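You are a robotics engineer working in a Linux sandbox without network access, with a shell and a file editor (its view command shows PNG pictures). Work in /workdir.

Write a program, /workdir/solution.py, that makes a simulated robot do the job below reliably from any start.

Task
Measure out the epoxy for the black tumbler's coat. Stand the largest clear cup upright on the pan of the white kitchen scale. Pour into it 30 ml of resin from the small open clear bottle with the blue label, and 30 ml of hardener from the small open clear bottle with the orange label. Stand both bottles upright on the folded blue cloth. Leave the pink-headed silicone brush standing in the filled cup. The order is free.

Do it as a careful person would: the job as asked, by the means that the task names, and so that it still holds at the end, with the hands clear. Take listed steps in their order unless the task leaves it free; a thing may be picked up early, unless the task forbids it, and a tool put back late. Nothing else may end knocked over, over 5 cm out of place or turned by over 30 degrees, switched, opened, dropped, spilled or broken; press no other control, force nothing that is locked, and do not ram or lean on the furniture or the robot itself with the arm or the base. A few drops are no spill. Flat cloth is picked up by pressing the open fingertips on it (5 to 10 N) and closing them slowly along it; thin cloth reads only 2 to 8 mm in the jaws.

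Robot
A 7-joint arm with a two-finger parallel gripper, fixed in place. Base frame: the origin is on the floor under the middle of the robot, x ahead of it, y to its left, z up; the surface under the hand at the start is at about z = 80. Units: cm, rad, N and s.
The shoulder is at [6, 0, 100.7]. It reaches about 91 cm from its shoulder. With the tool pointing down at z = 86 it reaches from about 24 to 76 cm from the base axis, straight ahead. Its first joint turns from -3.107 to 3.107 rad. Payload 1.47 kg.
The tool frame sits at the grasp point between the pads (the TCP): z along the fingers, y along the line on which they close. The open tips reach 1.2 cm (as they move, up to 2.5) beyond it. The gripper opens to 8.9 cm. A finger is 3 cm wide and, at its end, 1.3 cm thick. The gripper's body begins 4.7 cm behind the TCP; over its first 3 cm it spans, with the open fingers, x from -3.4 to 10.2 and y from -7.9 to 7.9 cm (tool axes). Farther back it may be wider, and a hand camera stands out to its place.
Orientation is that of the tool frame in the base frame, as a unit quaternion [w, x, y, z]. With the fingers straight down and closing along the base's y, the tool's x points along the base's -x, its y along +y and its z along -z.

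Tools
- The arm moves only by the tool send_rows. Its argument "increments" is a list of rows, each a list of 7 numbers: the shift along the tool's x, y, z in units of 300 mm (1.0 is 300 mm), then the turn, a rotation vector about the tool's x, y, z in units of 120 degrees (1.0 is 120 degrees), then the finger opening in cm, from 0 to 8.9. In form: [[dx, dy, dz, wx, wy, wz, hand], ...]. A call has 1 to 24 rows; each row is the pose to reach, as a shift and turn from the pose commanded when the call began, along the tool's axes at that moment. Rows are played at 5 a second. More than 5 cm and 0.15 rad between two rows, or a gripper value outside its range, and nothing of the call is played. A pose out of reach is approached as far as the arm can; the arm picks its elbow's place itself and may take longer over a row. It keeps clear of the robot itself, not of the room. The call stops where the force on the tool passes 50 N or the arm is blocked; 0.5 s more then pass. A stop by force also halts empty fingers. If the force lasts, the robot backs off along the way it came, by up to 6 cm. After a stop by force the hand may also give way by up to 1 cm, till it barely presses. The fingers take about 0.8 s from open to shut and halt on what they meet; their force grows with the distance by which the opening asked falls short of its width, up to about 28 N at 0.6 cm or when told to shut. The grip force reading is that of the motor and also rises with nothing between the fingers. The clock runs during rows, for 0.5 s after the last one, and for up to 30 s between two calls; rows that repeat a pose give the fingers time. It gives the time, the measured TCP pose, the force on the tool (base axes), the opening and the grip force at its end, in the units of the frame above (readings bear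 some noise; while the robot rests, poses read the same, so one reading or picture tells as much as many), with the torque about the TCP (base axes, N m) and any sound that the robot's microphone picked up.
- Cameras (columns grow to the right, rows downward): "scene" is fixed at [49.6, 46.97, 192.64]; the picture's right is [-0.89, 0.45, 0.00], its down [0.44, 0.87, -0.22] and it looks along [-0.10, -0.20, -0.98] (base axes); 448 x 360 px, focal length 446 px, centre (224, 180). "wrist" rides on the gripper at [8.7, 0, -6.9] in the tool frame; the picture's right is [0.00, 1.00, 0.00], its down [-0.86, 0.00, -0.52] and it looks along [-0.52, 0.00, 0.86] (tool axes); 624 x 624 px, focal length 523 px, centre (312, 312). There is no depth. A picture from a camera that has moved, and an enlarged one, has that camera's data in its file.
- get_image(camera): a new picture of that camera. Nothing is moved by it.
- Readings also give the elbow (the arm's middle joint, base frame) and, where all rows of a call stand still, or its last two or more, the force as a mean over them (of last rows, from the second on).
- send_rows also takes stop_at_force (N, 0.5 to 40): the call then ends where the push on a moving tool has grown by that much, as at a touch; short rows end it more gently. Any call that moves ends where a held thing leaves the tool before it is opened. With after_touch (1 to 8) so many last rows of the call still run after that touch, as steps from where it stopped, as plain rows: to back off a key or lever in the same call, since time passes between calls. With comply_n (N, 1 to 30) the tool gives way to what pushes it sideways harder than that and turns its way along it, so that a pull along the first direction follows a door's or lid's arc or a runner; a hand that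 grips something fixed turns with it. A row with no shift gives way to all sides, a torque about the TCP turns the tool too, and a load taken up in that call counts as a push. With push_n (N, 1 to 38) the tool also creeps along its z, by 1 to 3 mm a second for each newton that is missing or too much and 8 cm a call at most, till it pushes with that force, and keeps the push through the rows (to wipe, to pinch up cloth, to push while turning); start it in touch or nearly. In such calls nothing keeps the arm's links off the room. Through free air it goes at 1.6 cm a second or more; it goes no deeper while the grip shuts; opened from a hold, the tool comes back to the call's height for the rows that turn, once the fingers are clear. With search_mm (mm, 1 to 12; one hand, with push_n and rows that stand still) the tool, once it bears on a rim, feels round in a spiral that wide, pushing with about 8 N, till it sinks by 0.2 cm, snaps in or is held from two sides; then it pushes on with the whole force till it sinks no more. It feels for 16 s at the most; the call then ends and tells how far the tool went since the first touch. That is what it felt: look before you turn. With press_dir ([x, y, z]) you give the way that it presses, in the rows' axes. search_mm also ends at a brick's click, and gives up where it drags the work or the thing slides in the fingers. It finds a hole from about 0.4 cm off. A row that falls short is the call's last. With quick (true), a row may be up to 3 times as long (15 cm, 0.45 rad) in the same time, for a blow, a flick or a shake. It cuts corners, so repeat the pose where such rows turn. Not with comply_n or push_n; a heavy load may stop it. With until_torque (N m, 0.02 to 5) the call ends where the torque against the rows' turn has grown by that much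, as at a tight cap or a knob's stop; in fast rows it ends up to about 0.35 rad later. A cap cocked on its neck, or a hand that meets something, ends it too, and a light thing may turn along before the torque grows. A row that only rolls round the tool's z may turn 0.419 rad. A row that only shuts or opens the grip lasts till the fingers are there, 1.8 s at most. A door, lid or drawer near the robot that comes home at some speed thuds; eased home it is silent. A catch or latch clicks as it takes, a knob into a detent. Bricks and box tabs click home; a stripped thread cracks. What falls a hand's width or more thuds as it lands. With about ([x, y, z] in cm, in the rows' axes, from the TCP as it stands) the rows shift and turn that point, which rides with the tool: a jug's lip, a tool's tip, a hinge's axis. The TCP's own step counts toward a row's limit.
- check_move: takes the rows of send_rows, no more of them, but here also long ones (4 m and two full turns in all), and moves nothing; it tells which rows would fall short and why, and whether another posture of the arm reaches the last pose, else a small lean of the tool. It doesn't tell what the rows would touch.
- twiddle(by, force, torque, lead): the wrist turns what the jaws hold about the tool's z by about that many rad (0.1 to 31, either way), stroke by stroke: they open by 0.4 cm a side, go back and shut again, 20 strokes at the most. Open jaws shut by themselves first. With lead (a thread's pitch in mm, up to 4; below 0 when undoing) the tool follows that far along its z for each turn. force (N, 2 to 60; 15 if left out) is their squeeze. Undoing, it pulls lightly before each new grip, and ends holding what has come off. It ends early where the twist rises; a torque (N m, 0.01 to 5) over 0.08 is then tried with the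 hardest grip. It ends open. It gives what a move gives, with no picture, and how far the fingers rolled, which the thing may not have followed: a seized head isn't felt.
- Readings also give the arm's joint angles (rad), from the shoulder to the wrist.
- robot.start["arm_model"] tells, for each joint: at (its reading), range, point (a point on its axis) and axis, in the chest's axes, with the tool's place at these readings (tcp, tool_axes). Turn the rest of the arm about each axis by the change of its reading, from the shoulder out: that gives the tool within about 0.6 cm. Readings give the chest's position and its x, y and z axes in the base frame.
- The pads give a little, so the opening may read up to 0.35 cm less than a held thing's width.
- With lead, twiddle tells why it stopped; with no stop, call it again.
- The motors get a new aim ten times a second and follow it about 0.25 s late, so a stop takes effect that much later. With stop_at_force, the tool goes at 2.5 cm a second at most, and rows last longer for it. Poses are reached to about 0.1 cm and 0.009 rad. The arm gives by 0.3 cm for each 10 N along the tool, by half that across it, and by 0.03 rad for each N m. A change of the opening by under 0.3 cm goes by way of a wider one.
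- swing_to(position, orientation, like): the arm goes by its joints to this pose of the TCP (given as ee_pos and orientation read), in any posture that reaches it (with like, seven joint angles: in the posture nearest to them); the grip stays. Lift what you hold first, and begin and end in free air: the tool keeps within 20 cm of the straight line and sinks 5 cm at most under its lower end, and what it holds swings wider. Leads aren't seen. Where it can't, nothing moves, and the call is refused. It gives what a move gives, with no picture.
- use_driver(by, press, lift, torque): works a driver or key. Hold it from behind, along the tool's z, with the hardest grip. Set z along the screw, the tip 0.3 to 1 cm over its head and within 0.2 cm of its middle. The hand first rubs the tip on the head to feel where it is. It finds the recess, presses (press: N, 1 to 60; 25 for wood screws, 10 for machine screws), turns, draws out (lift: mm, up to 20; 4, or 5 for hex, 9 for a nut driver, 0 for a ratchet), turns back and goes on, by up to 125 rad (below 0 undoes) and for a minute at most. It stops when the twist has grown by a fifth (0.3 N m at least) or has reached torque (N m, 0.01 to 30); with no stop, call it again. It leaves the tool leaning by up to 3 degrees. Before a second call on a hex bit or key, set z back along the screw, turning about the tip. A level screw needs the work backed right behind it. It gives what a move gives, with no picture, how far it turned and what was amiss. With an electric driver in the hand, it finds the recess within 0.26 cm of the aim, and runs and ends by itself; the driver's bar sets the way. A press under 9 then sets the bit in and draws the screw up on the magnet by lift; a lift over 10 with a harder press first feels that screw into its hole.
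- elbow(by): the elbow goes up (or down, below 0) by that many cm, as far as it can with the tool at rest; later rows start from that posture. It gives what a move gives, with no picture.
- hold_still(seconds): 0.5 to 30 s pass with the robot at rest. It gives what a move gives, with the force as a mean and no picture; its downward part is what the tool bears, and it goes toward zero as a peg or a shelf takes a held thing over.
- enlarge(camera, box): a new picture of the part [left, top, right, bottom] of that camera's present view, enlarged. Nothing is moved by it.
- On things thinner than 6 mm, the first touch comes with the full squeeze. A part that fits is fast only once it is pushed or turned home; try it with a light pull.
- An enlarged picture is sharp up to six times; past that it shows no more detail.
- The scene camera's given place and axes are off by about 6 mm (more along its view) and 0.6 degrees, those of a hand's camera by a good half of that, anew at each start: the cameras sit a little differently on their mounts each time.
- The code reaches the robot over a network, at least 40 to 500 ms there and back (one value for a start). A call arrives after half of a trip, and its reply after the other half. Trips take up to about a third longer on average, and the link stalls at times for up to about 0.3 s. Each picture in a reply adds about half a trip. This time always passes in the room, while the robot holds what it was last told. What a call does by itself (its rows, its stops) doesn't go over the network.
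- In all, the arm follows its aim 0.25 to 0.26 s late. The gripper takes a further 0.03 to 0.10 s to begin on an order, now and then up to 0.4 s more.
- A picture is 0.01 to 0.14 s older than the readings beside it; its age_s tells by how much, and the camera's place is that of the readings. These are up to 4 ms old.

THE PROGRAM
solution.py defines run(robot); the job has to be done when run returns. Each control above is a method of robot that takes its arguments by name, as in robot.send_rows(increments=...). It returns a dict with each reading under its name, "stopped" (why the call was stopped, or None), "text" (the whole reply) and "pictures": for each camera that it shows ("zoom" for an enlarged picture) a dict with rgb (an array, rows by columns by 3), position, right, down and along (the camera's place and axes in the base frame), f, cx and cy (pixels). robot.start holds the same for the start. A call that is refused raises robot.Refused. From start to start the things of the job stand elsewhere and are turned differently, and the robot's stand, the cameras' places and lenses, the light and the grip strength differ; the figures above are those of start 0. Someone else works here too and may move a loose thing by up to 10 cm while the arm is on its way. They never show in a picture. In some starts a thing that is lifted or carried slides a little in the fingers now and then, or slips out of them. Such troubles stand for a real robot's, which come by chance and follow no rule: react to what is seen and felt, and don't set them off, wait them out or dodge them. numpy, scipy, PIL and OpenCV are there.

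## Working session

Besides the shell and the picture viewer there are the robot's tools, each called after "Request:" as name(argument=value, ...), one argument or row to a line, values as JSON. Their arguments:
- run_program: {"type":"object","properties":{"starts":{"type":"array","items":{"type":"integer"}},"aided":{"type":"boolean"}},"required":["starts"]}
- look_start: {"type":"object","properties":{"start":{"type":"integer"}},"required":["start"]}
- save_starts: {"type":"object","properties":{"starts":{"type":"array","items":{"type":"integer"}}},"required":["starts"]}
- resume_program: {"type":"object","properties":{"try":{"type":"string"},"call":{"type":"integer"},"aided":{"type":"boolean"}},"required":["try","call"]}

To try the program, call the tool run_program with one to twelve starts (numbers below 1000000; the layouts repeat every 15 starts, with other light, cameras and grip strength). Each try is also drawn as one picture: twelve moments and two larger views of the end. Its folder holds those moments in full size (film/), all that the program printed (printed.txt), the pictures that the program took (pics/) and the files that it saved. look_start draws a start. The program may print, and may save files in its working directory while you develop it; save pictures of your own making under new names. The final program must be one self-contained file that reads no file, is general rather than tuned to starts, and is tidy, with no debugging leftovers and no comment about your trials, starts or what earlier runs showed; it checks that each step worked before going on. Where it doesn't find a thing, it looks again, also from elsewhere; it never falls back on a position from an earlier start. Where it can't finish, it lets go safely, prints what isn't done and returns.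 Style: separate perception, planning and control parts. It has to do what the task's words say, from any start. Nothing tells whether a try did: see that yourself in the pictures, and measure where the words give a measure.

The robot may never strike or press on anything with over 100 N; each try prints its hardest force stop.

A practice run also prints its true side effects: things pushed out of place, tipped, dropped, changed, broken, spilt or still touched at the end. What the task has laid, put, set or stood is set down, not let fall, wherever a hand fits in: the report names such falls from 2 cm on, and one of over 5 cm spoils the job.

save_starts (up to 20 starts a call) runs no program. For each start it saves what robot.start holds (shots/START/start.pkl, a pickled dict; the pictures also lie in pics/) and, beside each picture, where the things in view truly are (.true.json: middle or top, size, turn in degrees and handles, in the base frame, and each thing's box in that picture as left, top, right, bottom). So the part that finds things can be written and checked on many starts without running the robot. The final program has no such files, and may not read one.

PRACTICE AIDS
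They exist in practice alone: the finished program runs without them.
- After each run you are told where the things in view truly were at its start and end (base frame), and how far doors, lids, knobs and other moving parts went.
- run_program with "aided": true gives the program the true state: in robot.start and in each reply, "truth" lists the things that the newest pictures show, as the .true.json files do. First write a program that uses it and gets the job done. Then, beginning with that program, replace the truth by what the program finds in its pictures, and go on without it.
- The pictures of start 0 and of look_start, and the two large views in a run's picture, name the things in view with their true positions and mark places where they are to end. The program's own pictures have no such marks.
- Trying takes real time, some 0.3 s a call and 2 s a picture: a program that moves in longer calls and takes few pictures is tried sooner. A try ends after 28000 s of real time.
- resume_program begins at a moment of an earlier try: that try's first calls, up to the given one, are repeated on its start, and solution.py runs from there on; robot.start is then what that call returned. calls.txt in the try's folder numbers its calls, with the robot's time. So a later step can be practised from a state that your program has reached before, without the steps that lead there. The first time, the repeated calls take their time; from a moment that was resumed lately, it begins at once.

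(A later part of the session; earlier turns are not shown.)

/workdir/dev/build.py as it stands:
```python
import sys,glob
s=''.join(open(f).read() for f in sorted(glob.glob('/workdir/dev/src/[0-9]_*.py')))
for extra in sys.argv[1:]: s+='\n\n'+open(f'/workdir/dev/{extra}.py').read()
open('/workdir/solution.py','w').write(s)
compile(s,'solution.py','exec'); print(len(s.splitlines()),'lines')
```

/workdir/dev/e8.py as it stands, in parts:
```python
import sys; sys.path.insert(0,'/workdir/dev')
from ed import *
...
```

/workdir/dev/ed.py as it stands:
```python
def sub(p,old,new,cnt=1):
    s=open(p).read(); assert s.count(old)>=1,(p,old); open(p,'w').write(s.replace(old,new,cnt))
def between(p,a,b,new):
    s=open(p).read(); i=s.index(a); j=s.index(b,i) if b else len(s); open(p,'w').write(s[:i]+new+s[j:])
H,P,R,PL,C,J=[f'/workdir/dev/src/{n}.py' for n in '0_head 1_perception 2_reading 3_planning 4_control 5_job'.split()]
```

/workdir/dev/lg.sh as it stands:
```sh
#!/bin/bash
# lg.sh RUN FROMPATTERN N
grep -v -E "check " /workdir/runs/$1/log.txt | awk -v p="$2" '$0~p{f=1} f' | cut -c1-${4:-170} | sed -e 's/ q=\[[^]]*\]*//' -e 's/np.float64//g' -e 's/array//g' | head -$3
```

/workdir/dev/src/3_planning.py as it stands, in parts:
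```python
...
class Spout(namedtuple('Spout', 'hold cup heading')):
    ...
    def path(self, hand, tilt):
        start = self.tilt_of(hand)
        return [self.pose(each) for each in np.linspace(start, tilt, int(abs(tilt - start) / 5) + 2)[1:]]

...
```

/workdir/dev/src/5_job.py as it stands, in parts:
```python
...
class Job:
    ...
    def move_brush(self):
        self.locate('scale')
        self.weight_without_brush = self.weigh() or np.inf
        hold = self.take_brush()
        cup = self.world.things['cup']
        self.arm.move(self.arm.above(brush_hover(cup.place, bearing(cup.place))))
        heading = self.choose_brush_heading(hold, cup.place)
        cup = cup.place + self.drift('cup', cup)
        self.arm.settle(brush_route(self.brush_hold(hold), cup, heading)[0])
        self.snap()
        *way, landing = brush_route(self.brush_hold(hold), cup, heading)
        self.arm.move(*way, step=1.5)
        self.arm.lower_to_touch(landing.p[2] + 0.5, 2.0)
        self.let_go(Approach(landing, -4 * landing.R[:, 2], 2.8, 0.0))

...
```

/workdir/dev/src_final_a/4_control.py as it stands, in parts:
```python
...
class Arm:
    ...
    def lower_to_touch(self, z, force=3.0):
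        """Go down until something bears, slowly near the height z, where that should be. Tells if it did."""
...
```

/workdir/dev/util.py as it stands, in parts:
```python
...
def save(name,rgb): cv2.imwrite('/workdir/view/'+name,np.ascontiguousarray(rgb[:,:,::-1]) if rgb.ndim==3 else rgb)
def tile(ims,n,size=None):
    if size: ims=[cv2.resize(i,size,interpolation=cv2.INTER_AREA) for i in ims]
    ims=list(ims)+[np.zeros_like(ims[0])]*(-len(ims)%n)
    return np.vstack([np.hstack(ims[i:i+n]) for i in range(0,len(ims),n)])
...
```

Request:
run_program(
  starts=[200,205,313,306,418,96],
  aided=true,
)

```text
start 200: the program ran to its end; ended at 351 s after 141 calls; force stops 0; side effects: none; picture: runs/041_start200/film.png
truly, at the start (base frame, cm): large mixing cup middle [73.8, -5.3, 84.5], turned 6.0 degrees; kitchen scale pan top [43.0, 28.9, 81.8], turned -45.0 degrees; fast resin bottle middle [27.3, 39.3, 86.9], turned -116.0 degrees; folded cleaning cloth middle [14.0, 50.8, 81.0], turned 45.0 degrees; fast hardener bottle middle [55.2, 8.4, 86.9], turned 54.0 degrees; silicone brush middle [60.6, -4.4, 80.5], turned -45.0 degrees; big cup top [73.8, -5.3, 80.4], turned 6.0 degrees; kitchen scale tare button middle [39.5, 17.6, 81.9], slid to -0.0 (shut 0.0, open 0.2); kitchen scale middle [41.7, 27.6, 80.9], turned -45.0 degrees
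truly, at the end (base frame, cm): large mixing cup middle [43.0, 29.0, 86.3], turned 155.0 degrees; kitchen scale pan top [43.0, 28.9, 81.8], turned -45.0 degrees; fast resin bottle middle [27.3, 39.3, 86.9], turned -116.0 degrees; folded cleaning cloth middle [14.0, 50.8, 81.0], turned 45.0 degrees; fast hardener bottle middle [55.2, 8.4, 86.9], turned 54.0 degrees; silicone brush middle [41.4, 30.3, 89.0], turned -128.0 degrees; big cup top [43.0, 29.0, 82.2], turned 155.0 degrees; kitchen scale middle [41.7, 27.6, 80.9], turned -45.0 degrees; kitchen scale tare button middle [39.5, 17.6, 81.9], slid to -0.0 (shut 0.0, open 0.2); mixing cup middle [38.5, 55.5, 83.3], turned -48.0 degrees; drive socket middle [59.9, 53.3, 89.6], turned to 0.0 degrees (shut 0.0, open 360.0); cup turner middle [64.7, 48.3, 86.9], turned -45.0 degrees; turner arm middle [71.0, 42.1, 89.6], turned 135.0 degrees; mixing cup middle [33.2, 62.2, 83.3], turned -63.0 degrees
truly, parts that move: kitchen scale tare button slides from 0 (shut) to 2 (open) mm: -0 at the start, -0 to -0 on the way, -0 at the end; drive socket turns from 0 (shut) to 360 (open) degrees: 0 at the start, 0 to 0 on the way, 0 at the end; turner switch turns from -12 (shut) to 12 (open) degrees: -12 at the start, -12 to -12 on the way, -12 at the end
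find the things True
Setback: stopped in row 6: the held thing left the tool; the commanded pose is now the measured one
Setback: the cup is not where it was
stand the cup on the scale True
stand the brush in the cup True

start 205: the program ran to its end; ended at 153 s after 94 calls; force stops 0; side effects: none; picture: runs/041_start205/film.png
truly, at the start (base frame, cm): large mixing cup middle [64.3, 22.5, 84.5], turned 78.0 degrees; kitchen scale pan top [43.0, 35.9, 81.8], turned -45.0 degrees; fast resin bottle middle [34.0, 47.9, 86.9], turned -18.0 degrees; folded cleaning cloth middle [17.4, 56.2, 81.0], turned 145.0 degrees; fast hardener bottle middle [53.6, 11.5, 86.9], turned 131.0 degrees; silicone brush middle [60.6, 2.7, 80.5], turned -45.0 degrees; big cup top [64.3, 22.5, 80.4], turned 78.0 degrees; kitchen scale tare button middle [39.5, 24.7, 81.9], slid to -0.0 (shut 0.0, open 0.2); kitchen scale middle [41.7, 34.7, 80.9], turned -45.0 degrees
truly, at the end (base frame, cm): large mixing cup middle [43.1, 36.9, 86.3], turned 118.0 degrees; kitchen scale pan top [43.0, 35.9, 81.8], turned -45.0 degrees; fast resin bottle middle [34.0, 47.9, 86.9], turned -18.0 degrees; folded cleaning cloth middle [17.4, 56.2, 81.0], turned 145.0 degrees; fast hardener bottle middle [53.6, 11.5, 86.9], turned 131.0 degrees; silicone brush middle [41.5, 38.0, 88.9], turned -121.0 degrees; big cup top [43.1, 36.9, 82.2], turned 118.0 degrees; kitchen scale middle [41.7, 34.7, 80.9], turned -45.0 degrees; kitchen scale tare button middle [39.5, 24.7, 81.9], slid to -0.0 (shut 0.0, open 0.2); mixing cup middle [38.5, 62.6, 83.3], turned -48.0 degrees; turner switch middle [56.2, 63.9, 94.1], turned to -12.0 degrees (shut -12.0, open 12.0); drive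 socket middle [59.9, 60.4, 89.6], turned to 0.0 degrees (shut 0.0, open 360.0); cup turner middle [64.7, 55.4, 86.9], turned -45.0 degrees; turner arm middle [71.0, 49.2, 89.6], turned 135.0 degrees; mixing cup middle [33.2, 69.3, 83.3], turned -63.0 degrees
truly, parts that move: kitchen scale tare button slides from 0 (shut) to 2 (open) mm: -0 at the start, -0 to -0 on the way, -0 at the end; turner switch turns from -12 (shut) to 12 (open) degrees: -12 at the start, -12 to -12 on the way, -12 at the end; drive socket turns from 0 (shut) to 360 (open) degrees: 0 at the start, 0 to 0 on the way, 0 at the end
find the things True
stand the cup on the scale True
stand the brush in the cup True

start 313: the program ran to its end; ended at 149 s after 93 calls; force stops 0; side effects: none; picture: runs/041_start313/film.png
truly, at the start (base frame, cm): large mixing cup middle [58.5, 23.4, 84.5], turned 149.0 degrees; kitchen scale pan top [43.0, 28.9, 81.8], turned -45.0 degrees; fast resin bottle middle [35.8, 46.1, 86.9], turned -7.0 degrees; folded cleaning cloth middle [15.6, 49.4, 81.0], turned -136.0 degrees; fast hardener bottle middle [50.4, 4.1, 86.9], turned -4.0 degrees; silicone brush middle [60.6, -4.4, 80.5], turned -45.0 degrees; big cup top [58.5, 23.4, 80.4], turned 149.0 degrees; kitchen scale tare button middle [39.5, 17.6, 81.9], slid to -0.0 (shut 0.0, open 0.2); kitchen scale middle [41.7, 27.6, 80.9], turned -45.0 degrees
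truly, at the end (base frame, cm): large mixing cup middle [43.0, 29.0, 86.3], turned 163.0 degrees; kitchen scale pan top [43.0, 28.9, 81.8], turned -45.0 degrees; fast resin bottle middle [35.8, 46.1, 86.9], turned -7.0 degrees; folded cleaning cloth middle [15.6, 49.4, 81.0], turned -136.0 degrees; fast hardener bottle middle [50.4, 4.1, 86.9], turned -4.0 degrees; silicone brush middle [41.3, 30.3, 89.1], turned -130.0 degrees; big cup top [43.0, 29.0, 82.2], turned 163.0 degrees; kitchen scale middle [41.7, 27.6, 80.9], turned -45.0 degrees; kitchen scale tare button middle [39.5, 17.6, 81.9], slid to -0.0 (shut 0.0, open 0.2); mixing cup middle [38.5, 55.5, 83.3], turned -48.0 degrees; turner switch middle [56.2, 56.8, 94.1], turned to -12.0 degrees (shut -12.0, open 12.0); drive socket middle [59.9, 53.3, 89.6], turned to 0.0 degrees (shut 0.0, open 360.0); cup turner middle [64.7, 48.3, 86.9], turned -45.0 degrees; turner arm middle [71.0, 42.1, 89.6], turned 135.0 degrees; mixing cup middle [33.2, 62.2, 83.3], turned -63.0 degrees
truly, parts that move: kitchen scale tare button slides from 0 (shut) to 2 (open) mm: -0 at the start, -0 to -0 on the way, -0 at the end; turner switch turns from -12 (shut) to 12 (open) degrees: -12 at the start, -12 to -12 on the way, -12 at the end; drive socket turns from 0 (shut) to 360 (open) degrees: 0 at the start, 0 to 0 on the way, 0 at the end
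find the things True
stand the cup on the scale True
stand the brush in the cup True

start 306: the program ran to its end; ended at 146 s after 93 calls; force stops 0; side effects: none; picture: runs/041_start306/film.png
truly, at the start (base frame, cm): large mixing cup middle [60.3, 16.1, 84.5], turned -69.0 degrees; kitchen scale pan top [43.0, 28.9, 81.8], turned -45.0 degrees; fast resin bottle middle [22.0, 35.5, 86.9], turned 171.0 degrees; folded cleaning cloth middle [11.2, 50.0, 81.0], turned -42.0 degrees; fast hardener bottle middle [72.1, 7.2, 86.9], turned -75.0 degrees; silicone brush middle [60.6, -4.4, 80.5], turned -45.0 degrees; big cup top [60.3, 16.1, 80.4], turned -69.0 degrees
truly, at the end (base frame, cm): large mixing cup middle [43.0, 29.1, 86.3], turned -47.0 degrees; kitchen scale pan top [43.0, 28.9, 81.8], turned -45.0 degrees; fast resin bottle middle [22.0, 35.5, 86.9], turned 171.0 degrees; folded cleaning cloth middle [11.2, 50.0, 81.0], turned -42.0 degrees; fast hardener bottle middle [72.1, 7.2, 86.9], turned -75.0 degrees; silicone brush middle [41.5, 30.3, 88.9], turned -124.0 degrees; big cup top [43.0, 29.1, 82.2], turned -47.0 degrees; kitchen scale middle [41.7, 27.6, 80.9], turned -45.0 degrees; kitchen scale tare button middle [39.5, 17.6, 81.9], slid to -0.0 (shut 0.0, open 0.2); mixing cup middle [38.5, 55.5, 83.3], turned -48.0 degrees; turner switch middle [56.2, 56.8, 94.1], turned to -12.0 degrees (shut -12.0, open 12.0); drive socket middle [59.9, 53.3, 89.6], turned to 0.0 degrees (shut 0.0, open 360.0); cup turner middle [64.7, 48.3, 86.9], turned -45.0 degrees; turner arm middle [71.0, 42.1, 89.6], turned 135.0 degrees; mixing cup middle [33.2, 62.2, 83.3], turned -63.0 degrees
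truly, parts that move: turner switch turns from -12 (shut) to 12 (open) degrees: -12 at the start, -12 to -12 on the way, -12 at the end; drive socket turns from 0 (shut) to 360 (open) degrees: 0 at the start, 0 to 0 on the way, 0 at the end; kitchen scale tare button slides from 0 (shut) to 2 (open) mm: -0 at the start, -0 to -0 on the way, -0 at the end
find the things True
stand the cup on the scale True
stand the brush in the cup True

start 418: the program ran to its end; ended at 145 s after 95 calls; force stops 0; side effects: none; picture: runs/041_start418/film.png
truly, at the start (base frame, cm): large mixing cup middle [58.5, 23.4, 84.5], turned 149.0 degrees; kitchen scale pan top [43.0, 28.9, 81.8], turned -45.0 degrees; fast resin bottle middle [35.8, 46.1, 86.9], turned -7.0 degrees; folded cleaning cloth middle [15.6, 49.4, 81.0], turned -136.0 degrees; fast hardener bottle middle [50.4, 4.1, 86.9], turned -4.0 degrees; silicone brush middle [60.6, -4.4, 80.5], turned -45.0 degrees; big cup top [58.5, 23.4, 80.4], turned 149.0 degrees; kitchen scale tare button middle [39.5, 17.6, 81.9], slid to -0.0 (shut 0.0, open 0.2)
truly, at the end (base frame, cm): large mixing cup middle [43.2, 28.8, 86.3], turned 163.0 degrees; kitchen scale pan top [43.0, 28.9, 81.8], turned -45.0 degrees; fast resin bottle middle [35.8, 46.1, 86.9], turned -7.0 degrees; folded cleaning cloth middle [15.6, 49.4, 81.0], turned -136.0 degrees; fast hardener bottle middle [50.4, 4.1, 86.9], turned -4.0 degrees; silicone brush middle [41.7, 30.3, 89.0], turned -129.0 degrees; big cup top [43.2, 28.8, 82.2], turned 163.0 degrees; kitchen scale middle [41.7, 27.6, 80.9], turned -45.0 degrees; kitchen scale tare button middle [39.5, 17.6, 81.9], slid to -0.0 (shut 0.0, open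 0.2); mixing cup middle [38.5, 55.5, 83.3], turned -48.0 degrees; turner switch middle [56.2, 56.8, 94.1], turned to -12.0 degrees (shut -12.0, open 12.0); drive socket middle [59.9, 53.3, 89.6], turned to 0.0 degrees (shut 0.0, open 360.0); cup turner middle [64.7, 48.3, 86.9], turned -45.0 degrees; turner arm middle [71.0, 42.1, 89.6], turned 135.0 degrees; mixing cup middle [33.2, 62.2, 83.3], turned -63.0 degrees
truly, parts that move: kitchen scale tare button slides from 0 (shut) to 2 (open) mm: -0 at the start, -0 to -0 on the way, -0 at the end; turner switch turns from -12 (shut) to 12 (open) degrees: -12 at the start, -12 to -12 on the way, -12 at the end; drive socket turns from 0 (shut) to 360 (open) degrees: 0 at the start, 0 to 0 on the way, 0 at the end
find the things True
stand the cup on the scale True
stand the brush in the cup True

start 96: the program ran to its end; ended at 147 s after 92 calls; force stops 0; side effects: none; picture: runs/041_start96/film.png
truly, at the start (base frame, cm): large mixing cup middle [60.3, 16.1, 84.5], turned -69.0 degrees; kitchen scale pan top [43.0, 28.9, 81.8], turned -45.0 degrees; fast resin bottle middle [22.0, 35.5, 86.9], turned 171.0 degrees; folded cleaning cloth middle [11.2, 50.0, 81.0], turned -42.0 degrees; fast hardener bottle middle [72.1, 7.2, 86.9], turned -75.0 degrees; silicone brush middle [60.6, -4.4, 80.5], turned -45.0 degrees; big cup top [60.3, 16.1, 80.4], turned -69.0 degrees; kitchen scale tare button middle [39.5, 17.6, 81.9], slid to -0.0 (shut 0.0, open 0.2); kitchen scale middle [41.7, 27.6, 80.9], turned -45.0 degrees
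truly, at the end (base frame, cm): large mixing cup middle [43.0, 29.1, 86.3], turned -44.0 degrees; kitchen scale pan top [43.0, 28.9, 81.8], turned -45.0 degrees; fast resin bottle middle [22.0, 35.5, 86.9], turned 171.0 degrees; folded cleaning cloth middle [11.2, 50.0, 81.0], turned -42.0 degrees; fast hardener bottle middle [72.1, 7.2, 86.9], turned -75.0 degrees; silicone brush middle [41.3, 30.2, 89.0], turned -127.0 degrees; big cup top [43.0, 29.1, 82.2], turned -44.0 degrees; kitchen scale middle [41.7, 27.6, 80.9], turned -45.0 degrees; kitchen scale tare button middle [39.5, 17.6, 81.9], slid to -0.0 (shut 0.0, open 0.2); mixing cup middle [38.5, 55.5, 83.3], turned -48.0 degrees; turner switch middle [56.2, 56.8, 94.1], turned to -12.0 degrees (shut -12.0, open 12.0); drive socket middle [59.9, 53.3, 89.6], turned to 0.0 degrees (shut 0.0, open 360.0); cup turner middle [64.7, 48.3, 86.9], turned -45.0 degrees; turner arm middle [71.0, 42.1, 89.6], turned 135.0 degrees; mixing cup middle [33.2, 62.2, 83.3], turned -63.0 degrees
truly, parts that move: kitchen scale tare button slides from 0 (shut) to 2 (open) mm: -0 at the start, -0 to -0 on the way, -0 at the end; turner switch turns from -12 (shut) to 12 (open) degrees: -12 at the start, -12 to -12 on the way, -12 at the end; drive socket turns from 0 (shut) to 360 (open) degrees: 0 at the start, 0 to 0 on the way, 0 at the end
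find the things True
stand the cup on the scale True
stand the brush in the cup True
```

```bash
cd /workdir; for s in 200 205 313; do echo == $s; bash dev/lg.sh 041_start$s "> move_brush" 75 200 | grep -v -E "^[<>] (drift|weigh)|image|elbow"; done
```

```text
== 200
> move_brush
    saw cup [42.94 29.01 81.8 ] s=0.83 err=0.06 | scale [43.03 28.89 81.8 ] s=0.93 err=0.04  2.0s
  #110 swing n=0 t=297.5 p=[54.64, -3.97, 106.05] o=8.9 F=[0.0, -0.3, 0.4]   ELB 129.0
    saw brush [66.03  1.14 80.  ] s=0.29 err=0.08 | hardener [55.23  8.45 80.  ] s=0.77 err=0.06  1.8s
> choose brush
< choose (([56.2 , -9.04, 82.63]), 56, 0.0)
  #115 send_ n=9 t=306.9 p=[56.14, -8.82, 104.96] o=3.35 F=[0.1, 0.2, -0.5]   ELB 130.18
    saw brush [66.03  1.11 80.  ] s=0.30 err=0.06 (of ('brush',)) 0.3s
  #117 send_ n=5 t=309.7 p=[56.24, -9.14, 88.75] o=3.35 F=[0.0, -0.8, -0.2]   ELB 128.39
    saw brush [66.02  1.14 80.  ] s=0.30 err=0.08 (of ('brush',)) 0.1s
  #119 send_ n=2 t=311.9 p=[56.19, -8.98, 86.23] o=3.35 F=[0.4, 0.3, 0.8]   ELB 127.43
    saw brush [66.02  1.1  80.  ] s=0.24 err=0.06 (of ('brush',)) 0.2s
  #121 send_ n=2 t=314.0 p=[56.21, -9.14, 83.84] o=3.35 F=[0.6, 0.5, 0.3]   ELB 126.67
  #122 send_ n=13 t=317.0 p=[56.1, -9.13, 81.79] o=3.35 F=[0.4, -0.3, 0.9] stopped in row 11: the force on the tool changed by as much as was asked; the c
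> take brush
  #123 send_ n=2 t=318.7 p=[56.12, -9.16, 81.83] o=1.08 F=[0.5, -1.0, 0.3]   ELB 126.13
> brush_hold
< brush_hold Hold(point=([ 7.14,  0.  , 12.41]), pitch=0.6148201999590197)
> lift
    TRUE silicone brush [60.7 -4.4 80.6] -> [60.7 -4.5 82.5] -44.0 90
  #125 send_ n=2 t=321.4 p=[56.12, -9.24, 83.72] o=1.08 F=[-0.2, -0.8, -0.7]   ELB 126.8
    TRUE silicone brush [60.7 -4.5 82.5] -> [62.9 -2.3 99. ] -51.0 35
  #126 send_ n=12 t=324.6 p=[60.97, -4.33, 105.09] o=1.08 F=[0.2, 0.1, 0.2]   ELB 127.49
    TRUE silicone brush [62.9 -2.3 99. ] -> [ 45.   30.9 101.8] -59.0 35
  #127 send_ n=11 t=327.7 p=[42.76, 29.13, 107.86] o=1.08 F=[0.5, -0.7, -0.2]   ELB 129.98
    saw cup [42.96 29.06 81.8 ] s=0.75 err=0.07 (of ('cup',)) 1.0s
> brush_hold
< brush_hold Hold(point=([ 7.07,  0.01, 12.76]), pitch=0.5957274001819532)
    TRUE silicone brush [ 45.   30.9 101.8] -> [39.7 31.2 98.6] -127.0 51
  #130 send_ n=11 t=332.8 p=[36.05, 33.56, 103.69] o=1.08 F=[0.2, 0.1, 0.6]   ELB 130.38
  #131 send_ n=1 t=333.9 p=[35.85, 33.49, 103.68] o=1.08 F=[-0.5, -0.4, 0.1]   ELB 130.54
> brush_hold
< brush_hold Hold(point=([ 7.06,  0.18, 12.73]), pitch=0.5962601166774524)
    TRUE silicone brush [39.6 31.2 98.6] -> [41.8 29.9 91. ] -129.0 29
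  #133 send_ n=7 t=336.8 p=[39.96, 31.06, 97.31] o=1.08 F=[0.6, 1.5, -0.4]   ELB 130.03
    TRUE silicone brush [41.8 29.9 91. ] -> [41.7 30.1 89.3] -129.0 29
  #134 send_ n=11 t=339.9 p=[39.89, 31.18, 95.62] o=1.08 F=[-0.8, -0.1, 0.1]   ELB 129.81
  #135 send_ n=2 t=341.5 p=[39.9, 31.17, 95.63] o=2.74 F=[0.2, 0.1, -0.4]   ELB 129.81
  #136 send_ n=2 t=342.8 p=[40.3, 30.83, 99.69] o=2.74 F=[0.1, -0.2, -0.4]   ELB 129.92
  #137 send_ n=4 t=344.5 p=[40.24, 31.0, 104.95] o=2.74 F=[0.2, -0.1, -0.8]   ELB 130.35
> make_safe
> brush_is_in_cup
  #138 swing_to REFUSED it found no way there; nothing moved
  #139 send_ n=11 t=348.1 p=[38.33, 25.19, 106.01] o=2.74 F=[1.4, -0.2, 0.5]   ELB 127.36
  #140 send_ n=2 t=349.9 p=[38.33, 25.23, 106.02] o=8.89 F=[0.3, 0.0, -0.4]   ELB 127.36
    saw cup [42.99 29.   81.8 ] s=0.78 err=0.01 | scale [43.03 28.93 81.8 ] s=0.94 err=0.04  2.1s
< brush_is_in_cup True
== 205
> move_brush
    saw scale [42.92 36.   81.8 ] s=0.93 err=0.13 | cup [42.98 36.9  81.8 ] s=0.83 err=0.16  2.3s
  #64 swing n=0 t=109.0 p=[54.57, 2.4, 106.03] o=8.89 F=[0.4, 0.3, -0.4]   ELB 129.24
    saw hardener [53.56 11.41 80.  ] s=0.98 err=0.10 | brush [65.98  8.16 80.  ] s=0.29 err=0.10  2.5s
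> choose brush
< choose (([56.07, -1.93, 82.63]), 48, 0.0)
  #68 send_ n=8 t=115.7 p=[56.07, -1.93, 105.03] o=3.39 F=[0.4, -0.6, -0.7]   ELB 130.2
    saw brush [65.97  8.11 80.  ] s=0.30 err=0.13 (of ('brush',)) 0.4s
  #70 send_ n=5 t=118.0 p=[56.04, -2.0, 88.62] o=3.39 F=[-1.1, 0.7, 0.9]   ELB 129.55
    saw brush [65.94  8.09 80.  ] s=0.29 err=0.17 (of ('brush',)) 0.2s
  #72 send_ n=2 t=119.6 p=[56.05, -2.04, 86.16] o=3.39 F=[0.1, 1.0, 0.3]   ELB 128.68
    saw brush [65.91  8.08 80.  ] s=0.25 err=0.20 (of ('brush',)) 0.2s
  #74 send_ n=2 t=121.1 p=[55.93, -2.0, 83.83] o=3.39 F=[0.1, -0.6, -0.1]   ELB 128.07
  #75 send_ n=12 t=124.3 p=[55.96, -2.0, 81.65] o=3.39 F=[-1.1, 0.1, -0.3] stopped in row 12: the force on the tool changed by as much as was asked; the c
> take brush
  #76 send_ n=2 t=125.7 p=[55.93, -1.99, 81.7] o=1.1 F=[-1.3, 0.2, 0.8]   ELB 127.27
> brush_hold
< brush_hold Hold(point=([ 7.19,  0.  , 12.28]), pitch=0.6142687028595847)
> lift
    TRUE silicone brush [60.6  2.7 80.5] -> [60.5  2.7 82.5] -45.0 90
  #78 send_ n=2 t=127.2 p=[55.85, -2.06, 83.71] o=1.1 F=[1.6, -0.5, -0.2]   ELB 127.99
    TRUE silicone brush [60.5  2.7 82.5] -> [62.8  5.1 98.9] -53.0 35
  #79 send_ n=12 t=130.4 p=[60.81, 3.04, 104.95] o=1.1 F=[0.2, -0.5, -0.1]   ELB 127.81
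    TRUE silicone brush [62.8  5.1 98.9] -> [ 45.3  38.7 101.8] -53.0 35
  #80 send_ n=11 t=133.3 p=[43.25, 36.67, 107.86] o=1.1 F=[1.2, -0.7, 1.0]   ELB 128.71
    saw cup [43.   36.94 81.8 ] s=0.72 err=0.12 (of ('cup',)) 1.2s
> brush_hold
< brush_hold Hold(point=([ 7.18,  0.01, 12.29]), pitch=0.6130221880458173)
    TRUE silicone brush [ 45.3  38.8 101.8] -> [39.2 38.7 98.2] -121.0 50
  #83 send_ n=11 t=137.7 p=[35.26, 40.56, 103.32] o=1.1 F=[-0.3, 0.1, -1.1]   ELB 129.57
  #84 send_ n=1 t=138.6 p=[35.63, 40.43, 103.4] o=1.1 F=[0.4, 0.3, -0.5]   ELB 129.64
> brush_hold
< brush_hold Hold(point=([ 7.  ,  0.31, 12.7 ]), pitch=0.5844210006868061)
    TRUE silicone brush [39.5 38.6 98.2] -> [41.7 37.8 90.9] -124.0 29
  #86 send_ n=7 t=140.9 p=[39.63, 38.72, 97.29] o=1.1 F=[-0.9, 0.6, -0.6]   ELB 128.89
    TRUE silicone brush [41.7 37.8 90.9] -> [41.8 37.7 89.1] -124.0 30
  #87 send_ n=11 t=143.8 p=[39.72, 38.69, 95.5] o=1.1 F=[-1.2, -0.5, -0.2]   ELB 128.61
  #88 send_ n=2 t=145.1 p=[39.69, 38.74, 95.54] o=2.79 F=[0.1, -1.3, 0.5]   ELB 128.61
  #89 send_ n=2 t=146.1 p=[39.88, 38.71, 99.41] o=2.79 F=[-0.2, -1.3, -0.4]   ELB 128.72
  #90 send_ n=3 t=147.4 p=[39.96, 38.59, 105.0] o=2.79 F=[1.2, -0.1, -0.2]   ELB 129.37
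> make_safe
> brush_is_in_cup
  #91 swing n=0 t=150.3 p=[38.71, 32.75, 105.93] o=2.79 F=[0.2, 0.1, 0.0]   ELB 127.3
  #93 send_ n=2 t=153.2 p=[38.73, 32.75, 105.95] o=8.89 F=[0.3, 0.0, 0.6]   ELB 128.69
    saw scale [42.93 36.   81.8 ] s=0.92 err=0.12 | resin [33.95 47.77 80.  ] s=0.69 err=0.14 | cup [43.06 36.86 81.8 ] s=0.75 err=0.06  2.4s
< brush_is_in_cup True
== 313
> move_brush
    saw cup [42.92 29.08 81.8 ] s=0.92 err=0.11 | scale [42.91 29.06 81.8 ] s=0.92 err=0.18  2.5s
  #62 swing n=0 t=104.7 p=[54.5, -3.58, 106.02] o=8.89 F=[0.0, -0.8, -0.3]   ELB 128.77
    saw brush [65.96  1.2  80.  ] s=0.30 err=0.17 | hardener [50.42  4.12 80.  ] s=1.00 err=0.03  2.1s
> choose brush
< choose (([56.13, -8.98, 82.63]), 56, 0.0)
  #67 send_ n=9 t=113.0 p=[56.1, -8.88, 104.91] o=3.34 F=[-0.1, 0.8, 0.0]   ELB 130.16
    saw brush [65.96  1.14 80.  ] s=0.30 err=0.14 (of ('brush',)) 0.4s
  #69 send_ n=5 t=115.3 p=[56.16, -9.16, 88.66] o=3.34 F=[0.7, 0.4, 0.0]   ELB 128.66
    saw brush [65.93  1.12 80.  ] s=0.30 err=0.16 (of ('brush',)) 0.3s
  #71 send_ n=2 t=116.8 p=[56.06, -9.06, 86.26] o=3.34 F=[-0.1, 0.6, -1.0]   ELB 127.68
    saw brush [65.96  1.13 80.  ] s=0.25 err=0.13 (of ('brush',)) 0.2s
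  #73 send_ n=2 t=119.1 p=[56.03, -8.99, 83.8] o=3.34 F=[0.1, 0.6, -0.5]   ELB 126.94
  #74 send_ n=12 t=121.7 p=[56.14, -9.02, 81.91] o=3.34 F=[0.0, -0.2, -0.2] stopped in row 10: the force on the tool changed by as much as was asked; the 
> take brush
  #75 send_ n=2 t=123.2 p=[56.08, -8.95, 82.0] o=1.1 F=[-1.5, -1.4, 1.1]   ELB 126.08
> brush_hold
< brush_hold Hold(point=([ 6.87,  0.  , 12.42]), pitch=0.6114409894611397)
> lift
    TRUE silicone brush [60.6 -4.3 80.6] -> [60.6 -4.2 82.5] -44.0 90
  #77 send_ n=2 t=124.4 p=[56.13, -8.9, 83.93] o=1.1 F=[0.8, -0.3, -0.6]   ELB 127.06
    TRUE silicone brush [60.6 -4.2 82.5] -> [62.7 -2.3 98.9] -52.0 35
  #78 send_ n=12 t=127.5 p=[60.91, -4.19, 105.0] o=1.1 F=[-0.1, 0.3, -1.0]   ELB 127.64
    TRUE silicone brush [62.7 -2.3 98.9] -> [ 44.9  30.5 101.8] -59.0 35
  #79 send_ n=11 t=130.3 p=[42.85, 28.9, 107.92] o=1.1 F=[-0.7, 0.4, -0.4]   ELB 130.22
    saw cup [42.95 29.07 81.8 ] s=0.75 err=0.09 (of ('cup',)) 1.1s
> brush_hold
< brush_hold Hold(point=([ 6.92,  0.02, 12.38]), pitch=0.6156029321487406)
    TRUE silicone brush [ 44.8  30.5 101.8] -> [39.6 31.3 98.1] -127.0 49
  #82 send_ n=11 t=134.5 p=[36.12, 33.42, 103.37] o=1.1 F=[-0.1, -0.2, 0.0]   ELB 130.34
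  #83 send_ n=1 t=135.3 p=[36.22, 33.27, 103.66] o=1.1 F=[0.4, -0.5, 0.6]   ELB 130.26
> brush_hold
< brush_hold Hold(point=([ 6.92,  0.1 , 12.43]), pitch=0.613467151803301)
    TRUE silicone brush [39.7 31.2 98.4] -> [41.7 30.1 90.8] -131.0 26
  #85 send_ n=8 t=137.8 p=[40.26, 30.94, 97.36] o=1.1 F=[0.6, -0.4, -0.1]   ELB 130.1
    TRUE silicone brush [41.7 30.1 90.8] -> [41.6 30.  89.3] -130.0 26
  #86 send_ n=11 t=140.3 p=[40.18, 30.89, 95.83] o=1.1 F=[-0.5, 0.7, 0.2] stopped in row 9: the force on the tool changed by as much as was asked; the commanded 
  #87 send_ n=2 t=141.5 p=[40.18, 30.89, 95.83] o=2.76 F=[0.0, -0.2, -0.2]   ELB 130.13
  #88 send_ n=3 t=142.7 p=[40.62, 30.73, 99.77] o=2.76 F=[0.3, -0.2, -0.4]   ELB 129.98
  #89 send_ n=4 t=144.3 p=[40.5, 30.77, 105.15] o=2.76 F=[0.0, 0.7, -0.5]   ELB 130.56
> make_safe
> brush_is_in_cup
  #90 swing_to REFUSED it found no way there; nothing moved
  #91 send_ n=11 t=147.2 p=[38.28, 25.36, 105.89] o=2.76 F=[0.4, 1.0, -0.4]   ELB 127.16
  #92 send_ n=2 t=148.8 p=[38.31, 25.31, 105.89] o=8.85 F=[0.3, 0.7, 0.1]   ELB 127.16
    saw cup [42.96 29.04 81.8 ] s=0.89 err=0.06 | scale [43.1  28.98 81.8 ] s=0.93 err=0.13  2.3s
< brush_is_in_cup True
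```

```bash
cd /workdir; cat > dev/bp.py <<'E'
import sys,glob,cv2,numpy as np
sys.path.insert(0,'/workdir/dev'); from util import *
A=[]
for d in sys.argv[2:]:
    fs=sorted(glob.glob(f'/workdir/runs/{d}/pics/*_wrist.png'),key=lambda f:int(f.split('/')[-1].split('_')[0]))
    n=int(sys.argv[1])
    for f in fs[-n:]:
        im=cv2.resize(cv2.imread(f)[:,:,::-1].copy(),(260,260),interpolation=cv2.INTER_AREA); cv2.putText(im,d[-3:]+':'+f.split('/')[-1][:3],(5,18),0,0.55,(255,0,0),2); A.append(im)
save('bp.png',tile(A,min(n,6)))
E
python3 dev/bp.py 6 041_start200 041_start205 041_start313 041_start96
```

```text
(no output)
```

View /workdir/view/bp.png

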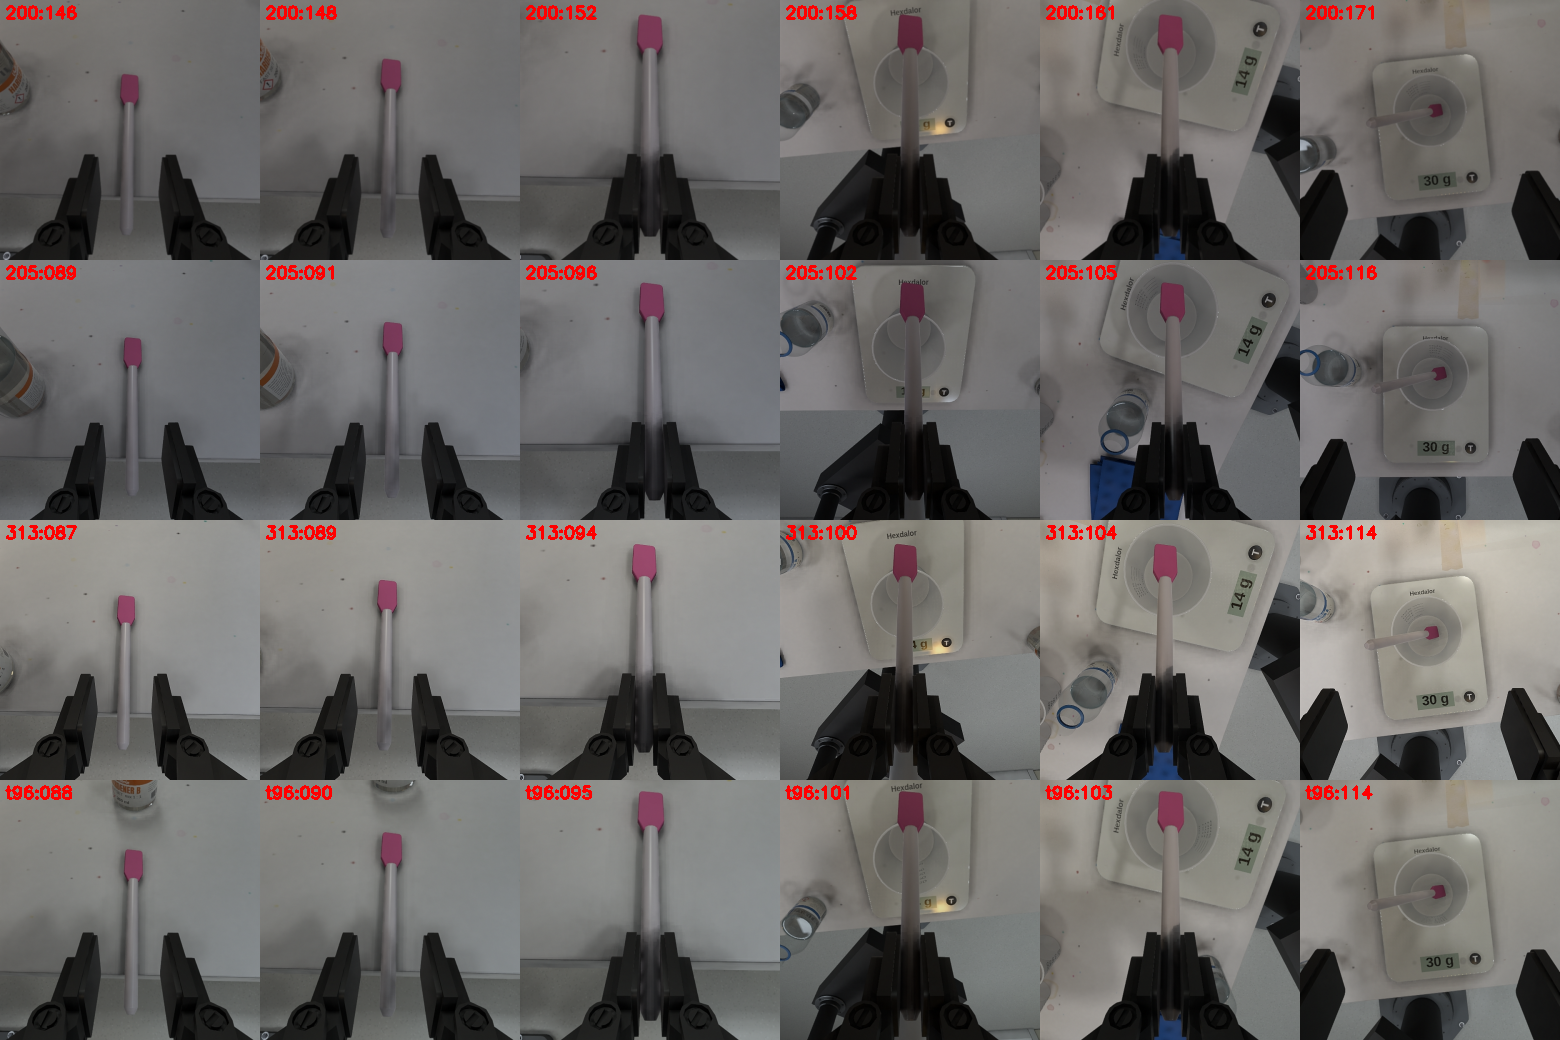

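```bash
cd /workdir; python3 - <<'E'
import sys; sys.path.insert(0,'/workdir/dev')
from ed import *
sub(J,"self.arm.lower_to_touch(landing.p[2] + 0.5, 2.0)","self.arm.lower_to_touch(landing.p[2], 2.0)")
E
python3 dev/build.py log
```

```text
1589 lines
```

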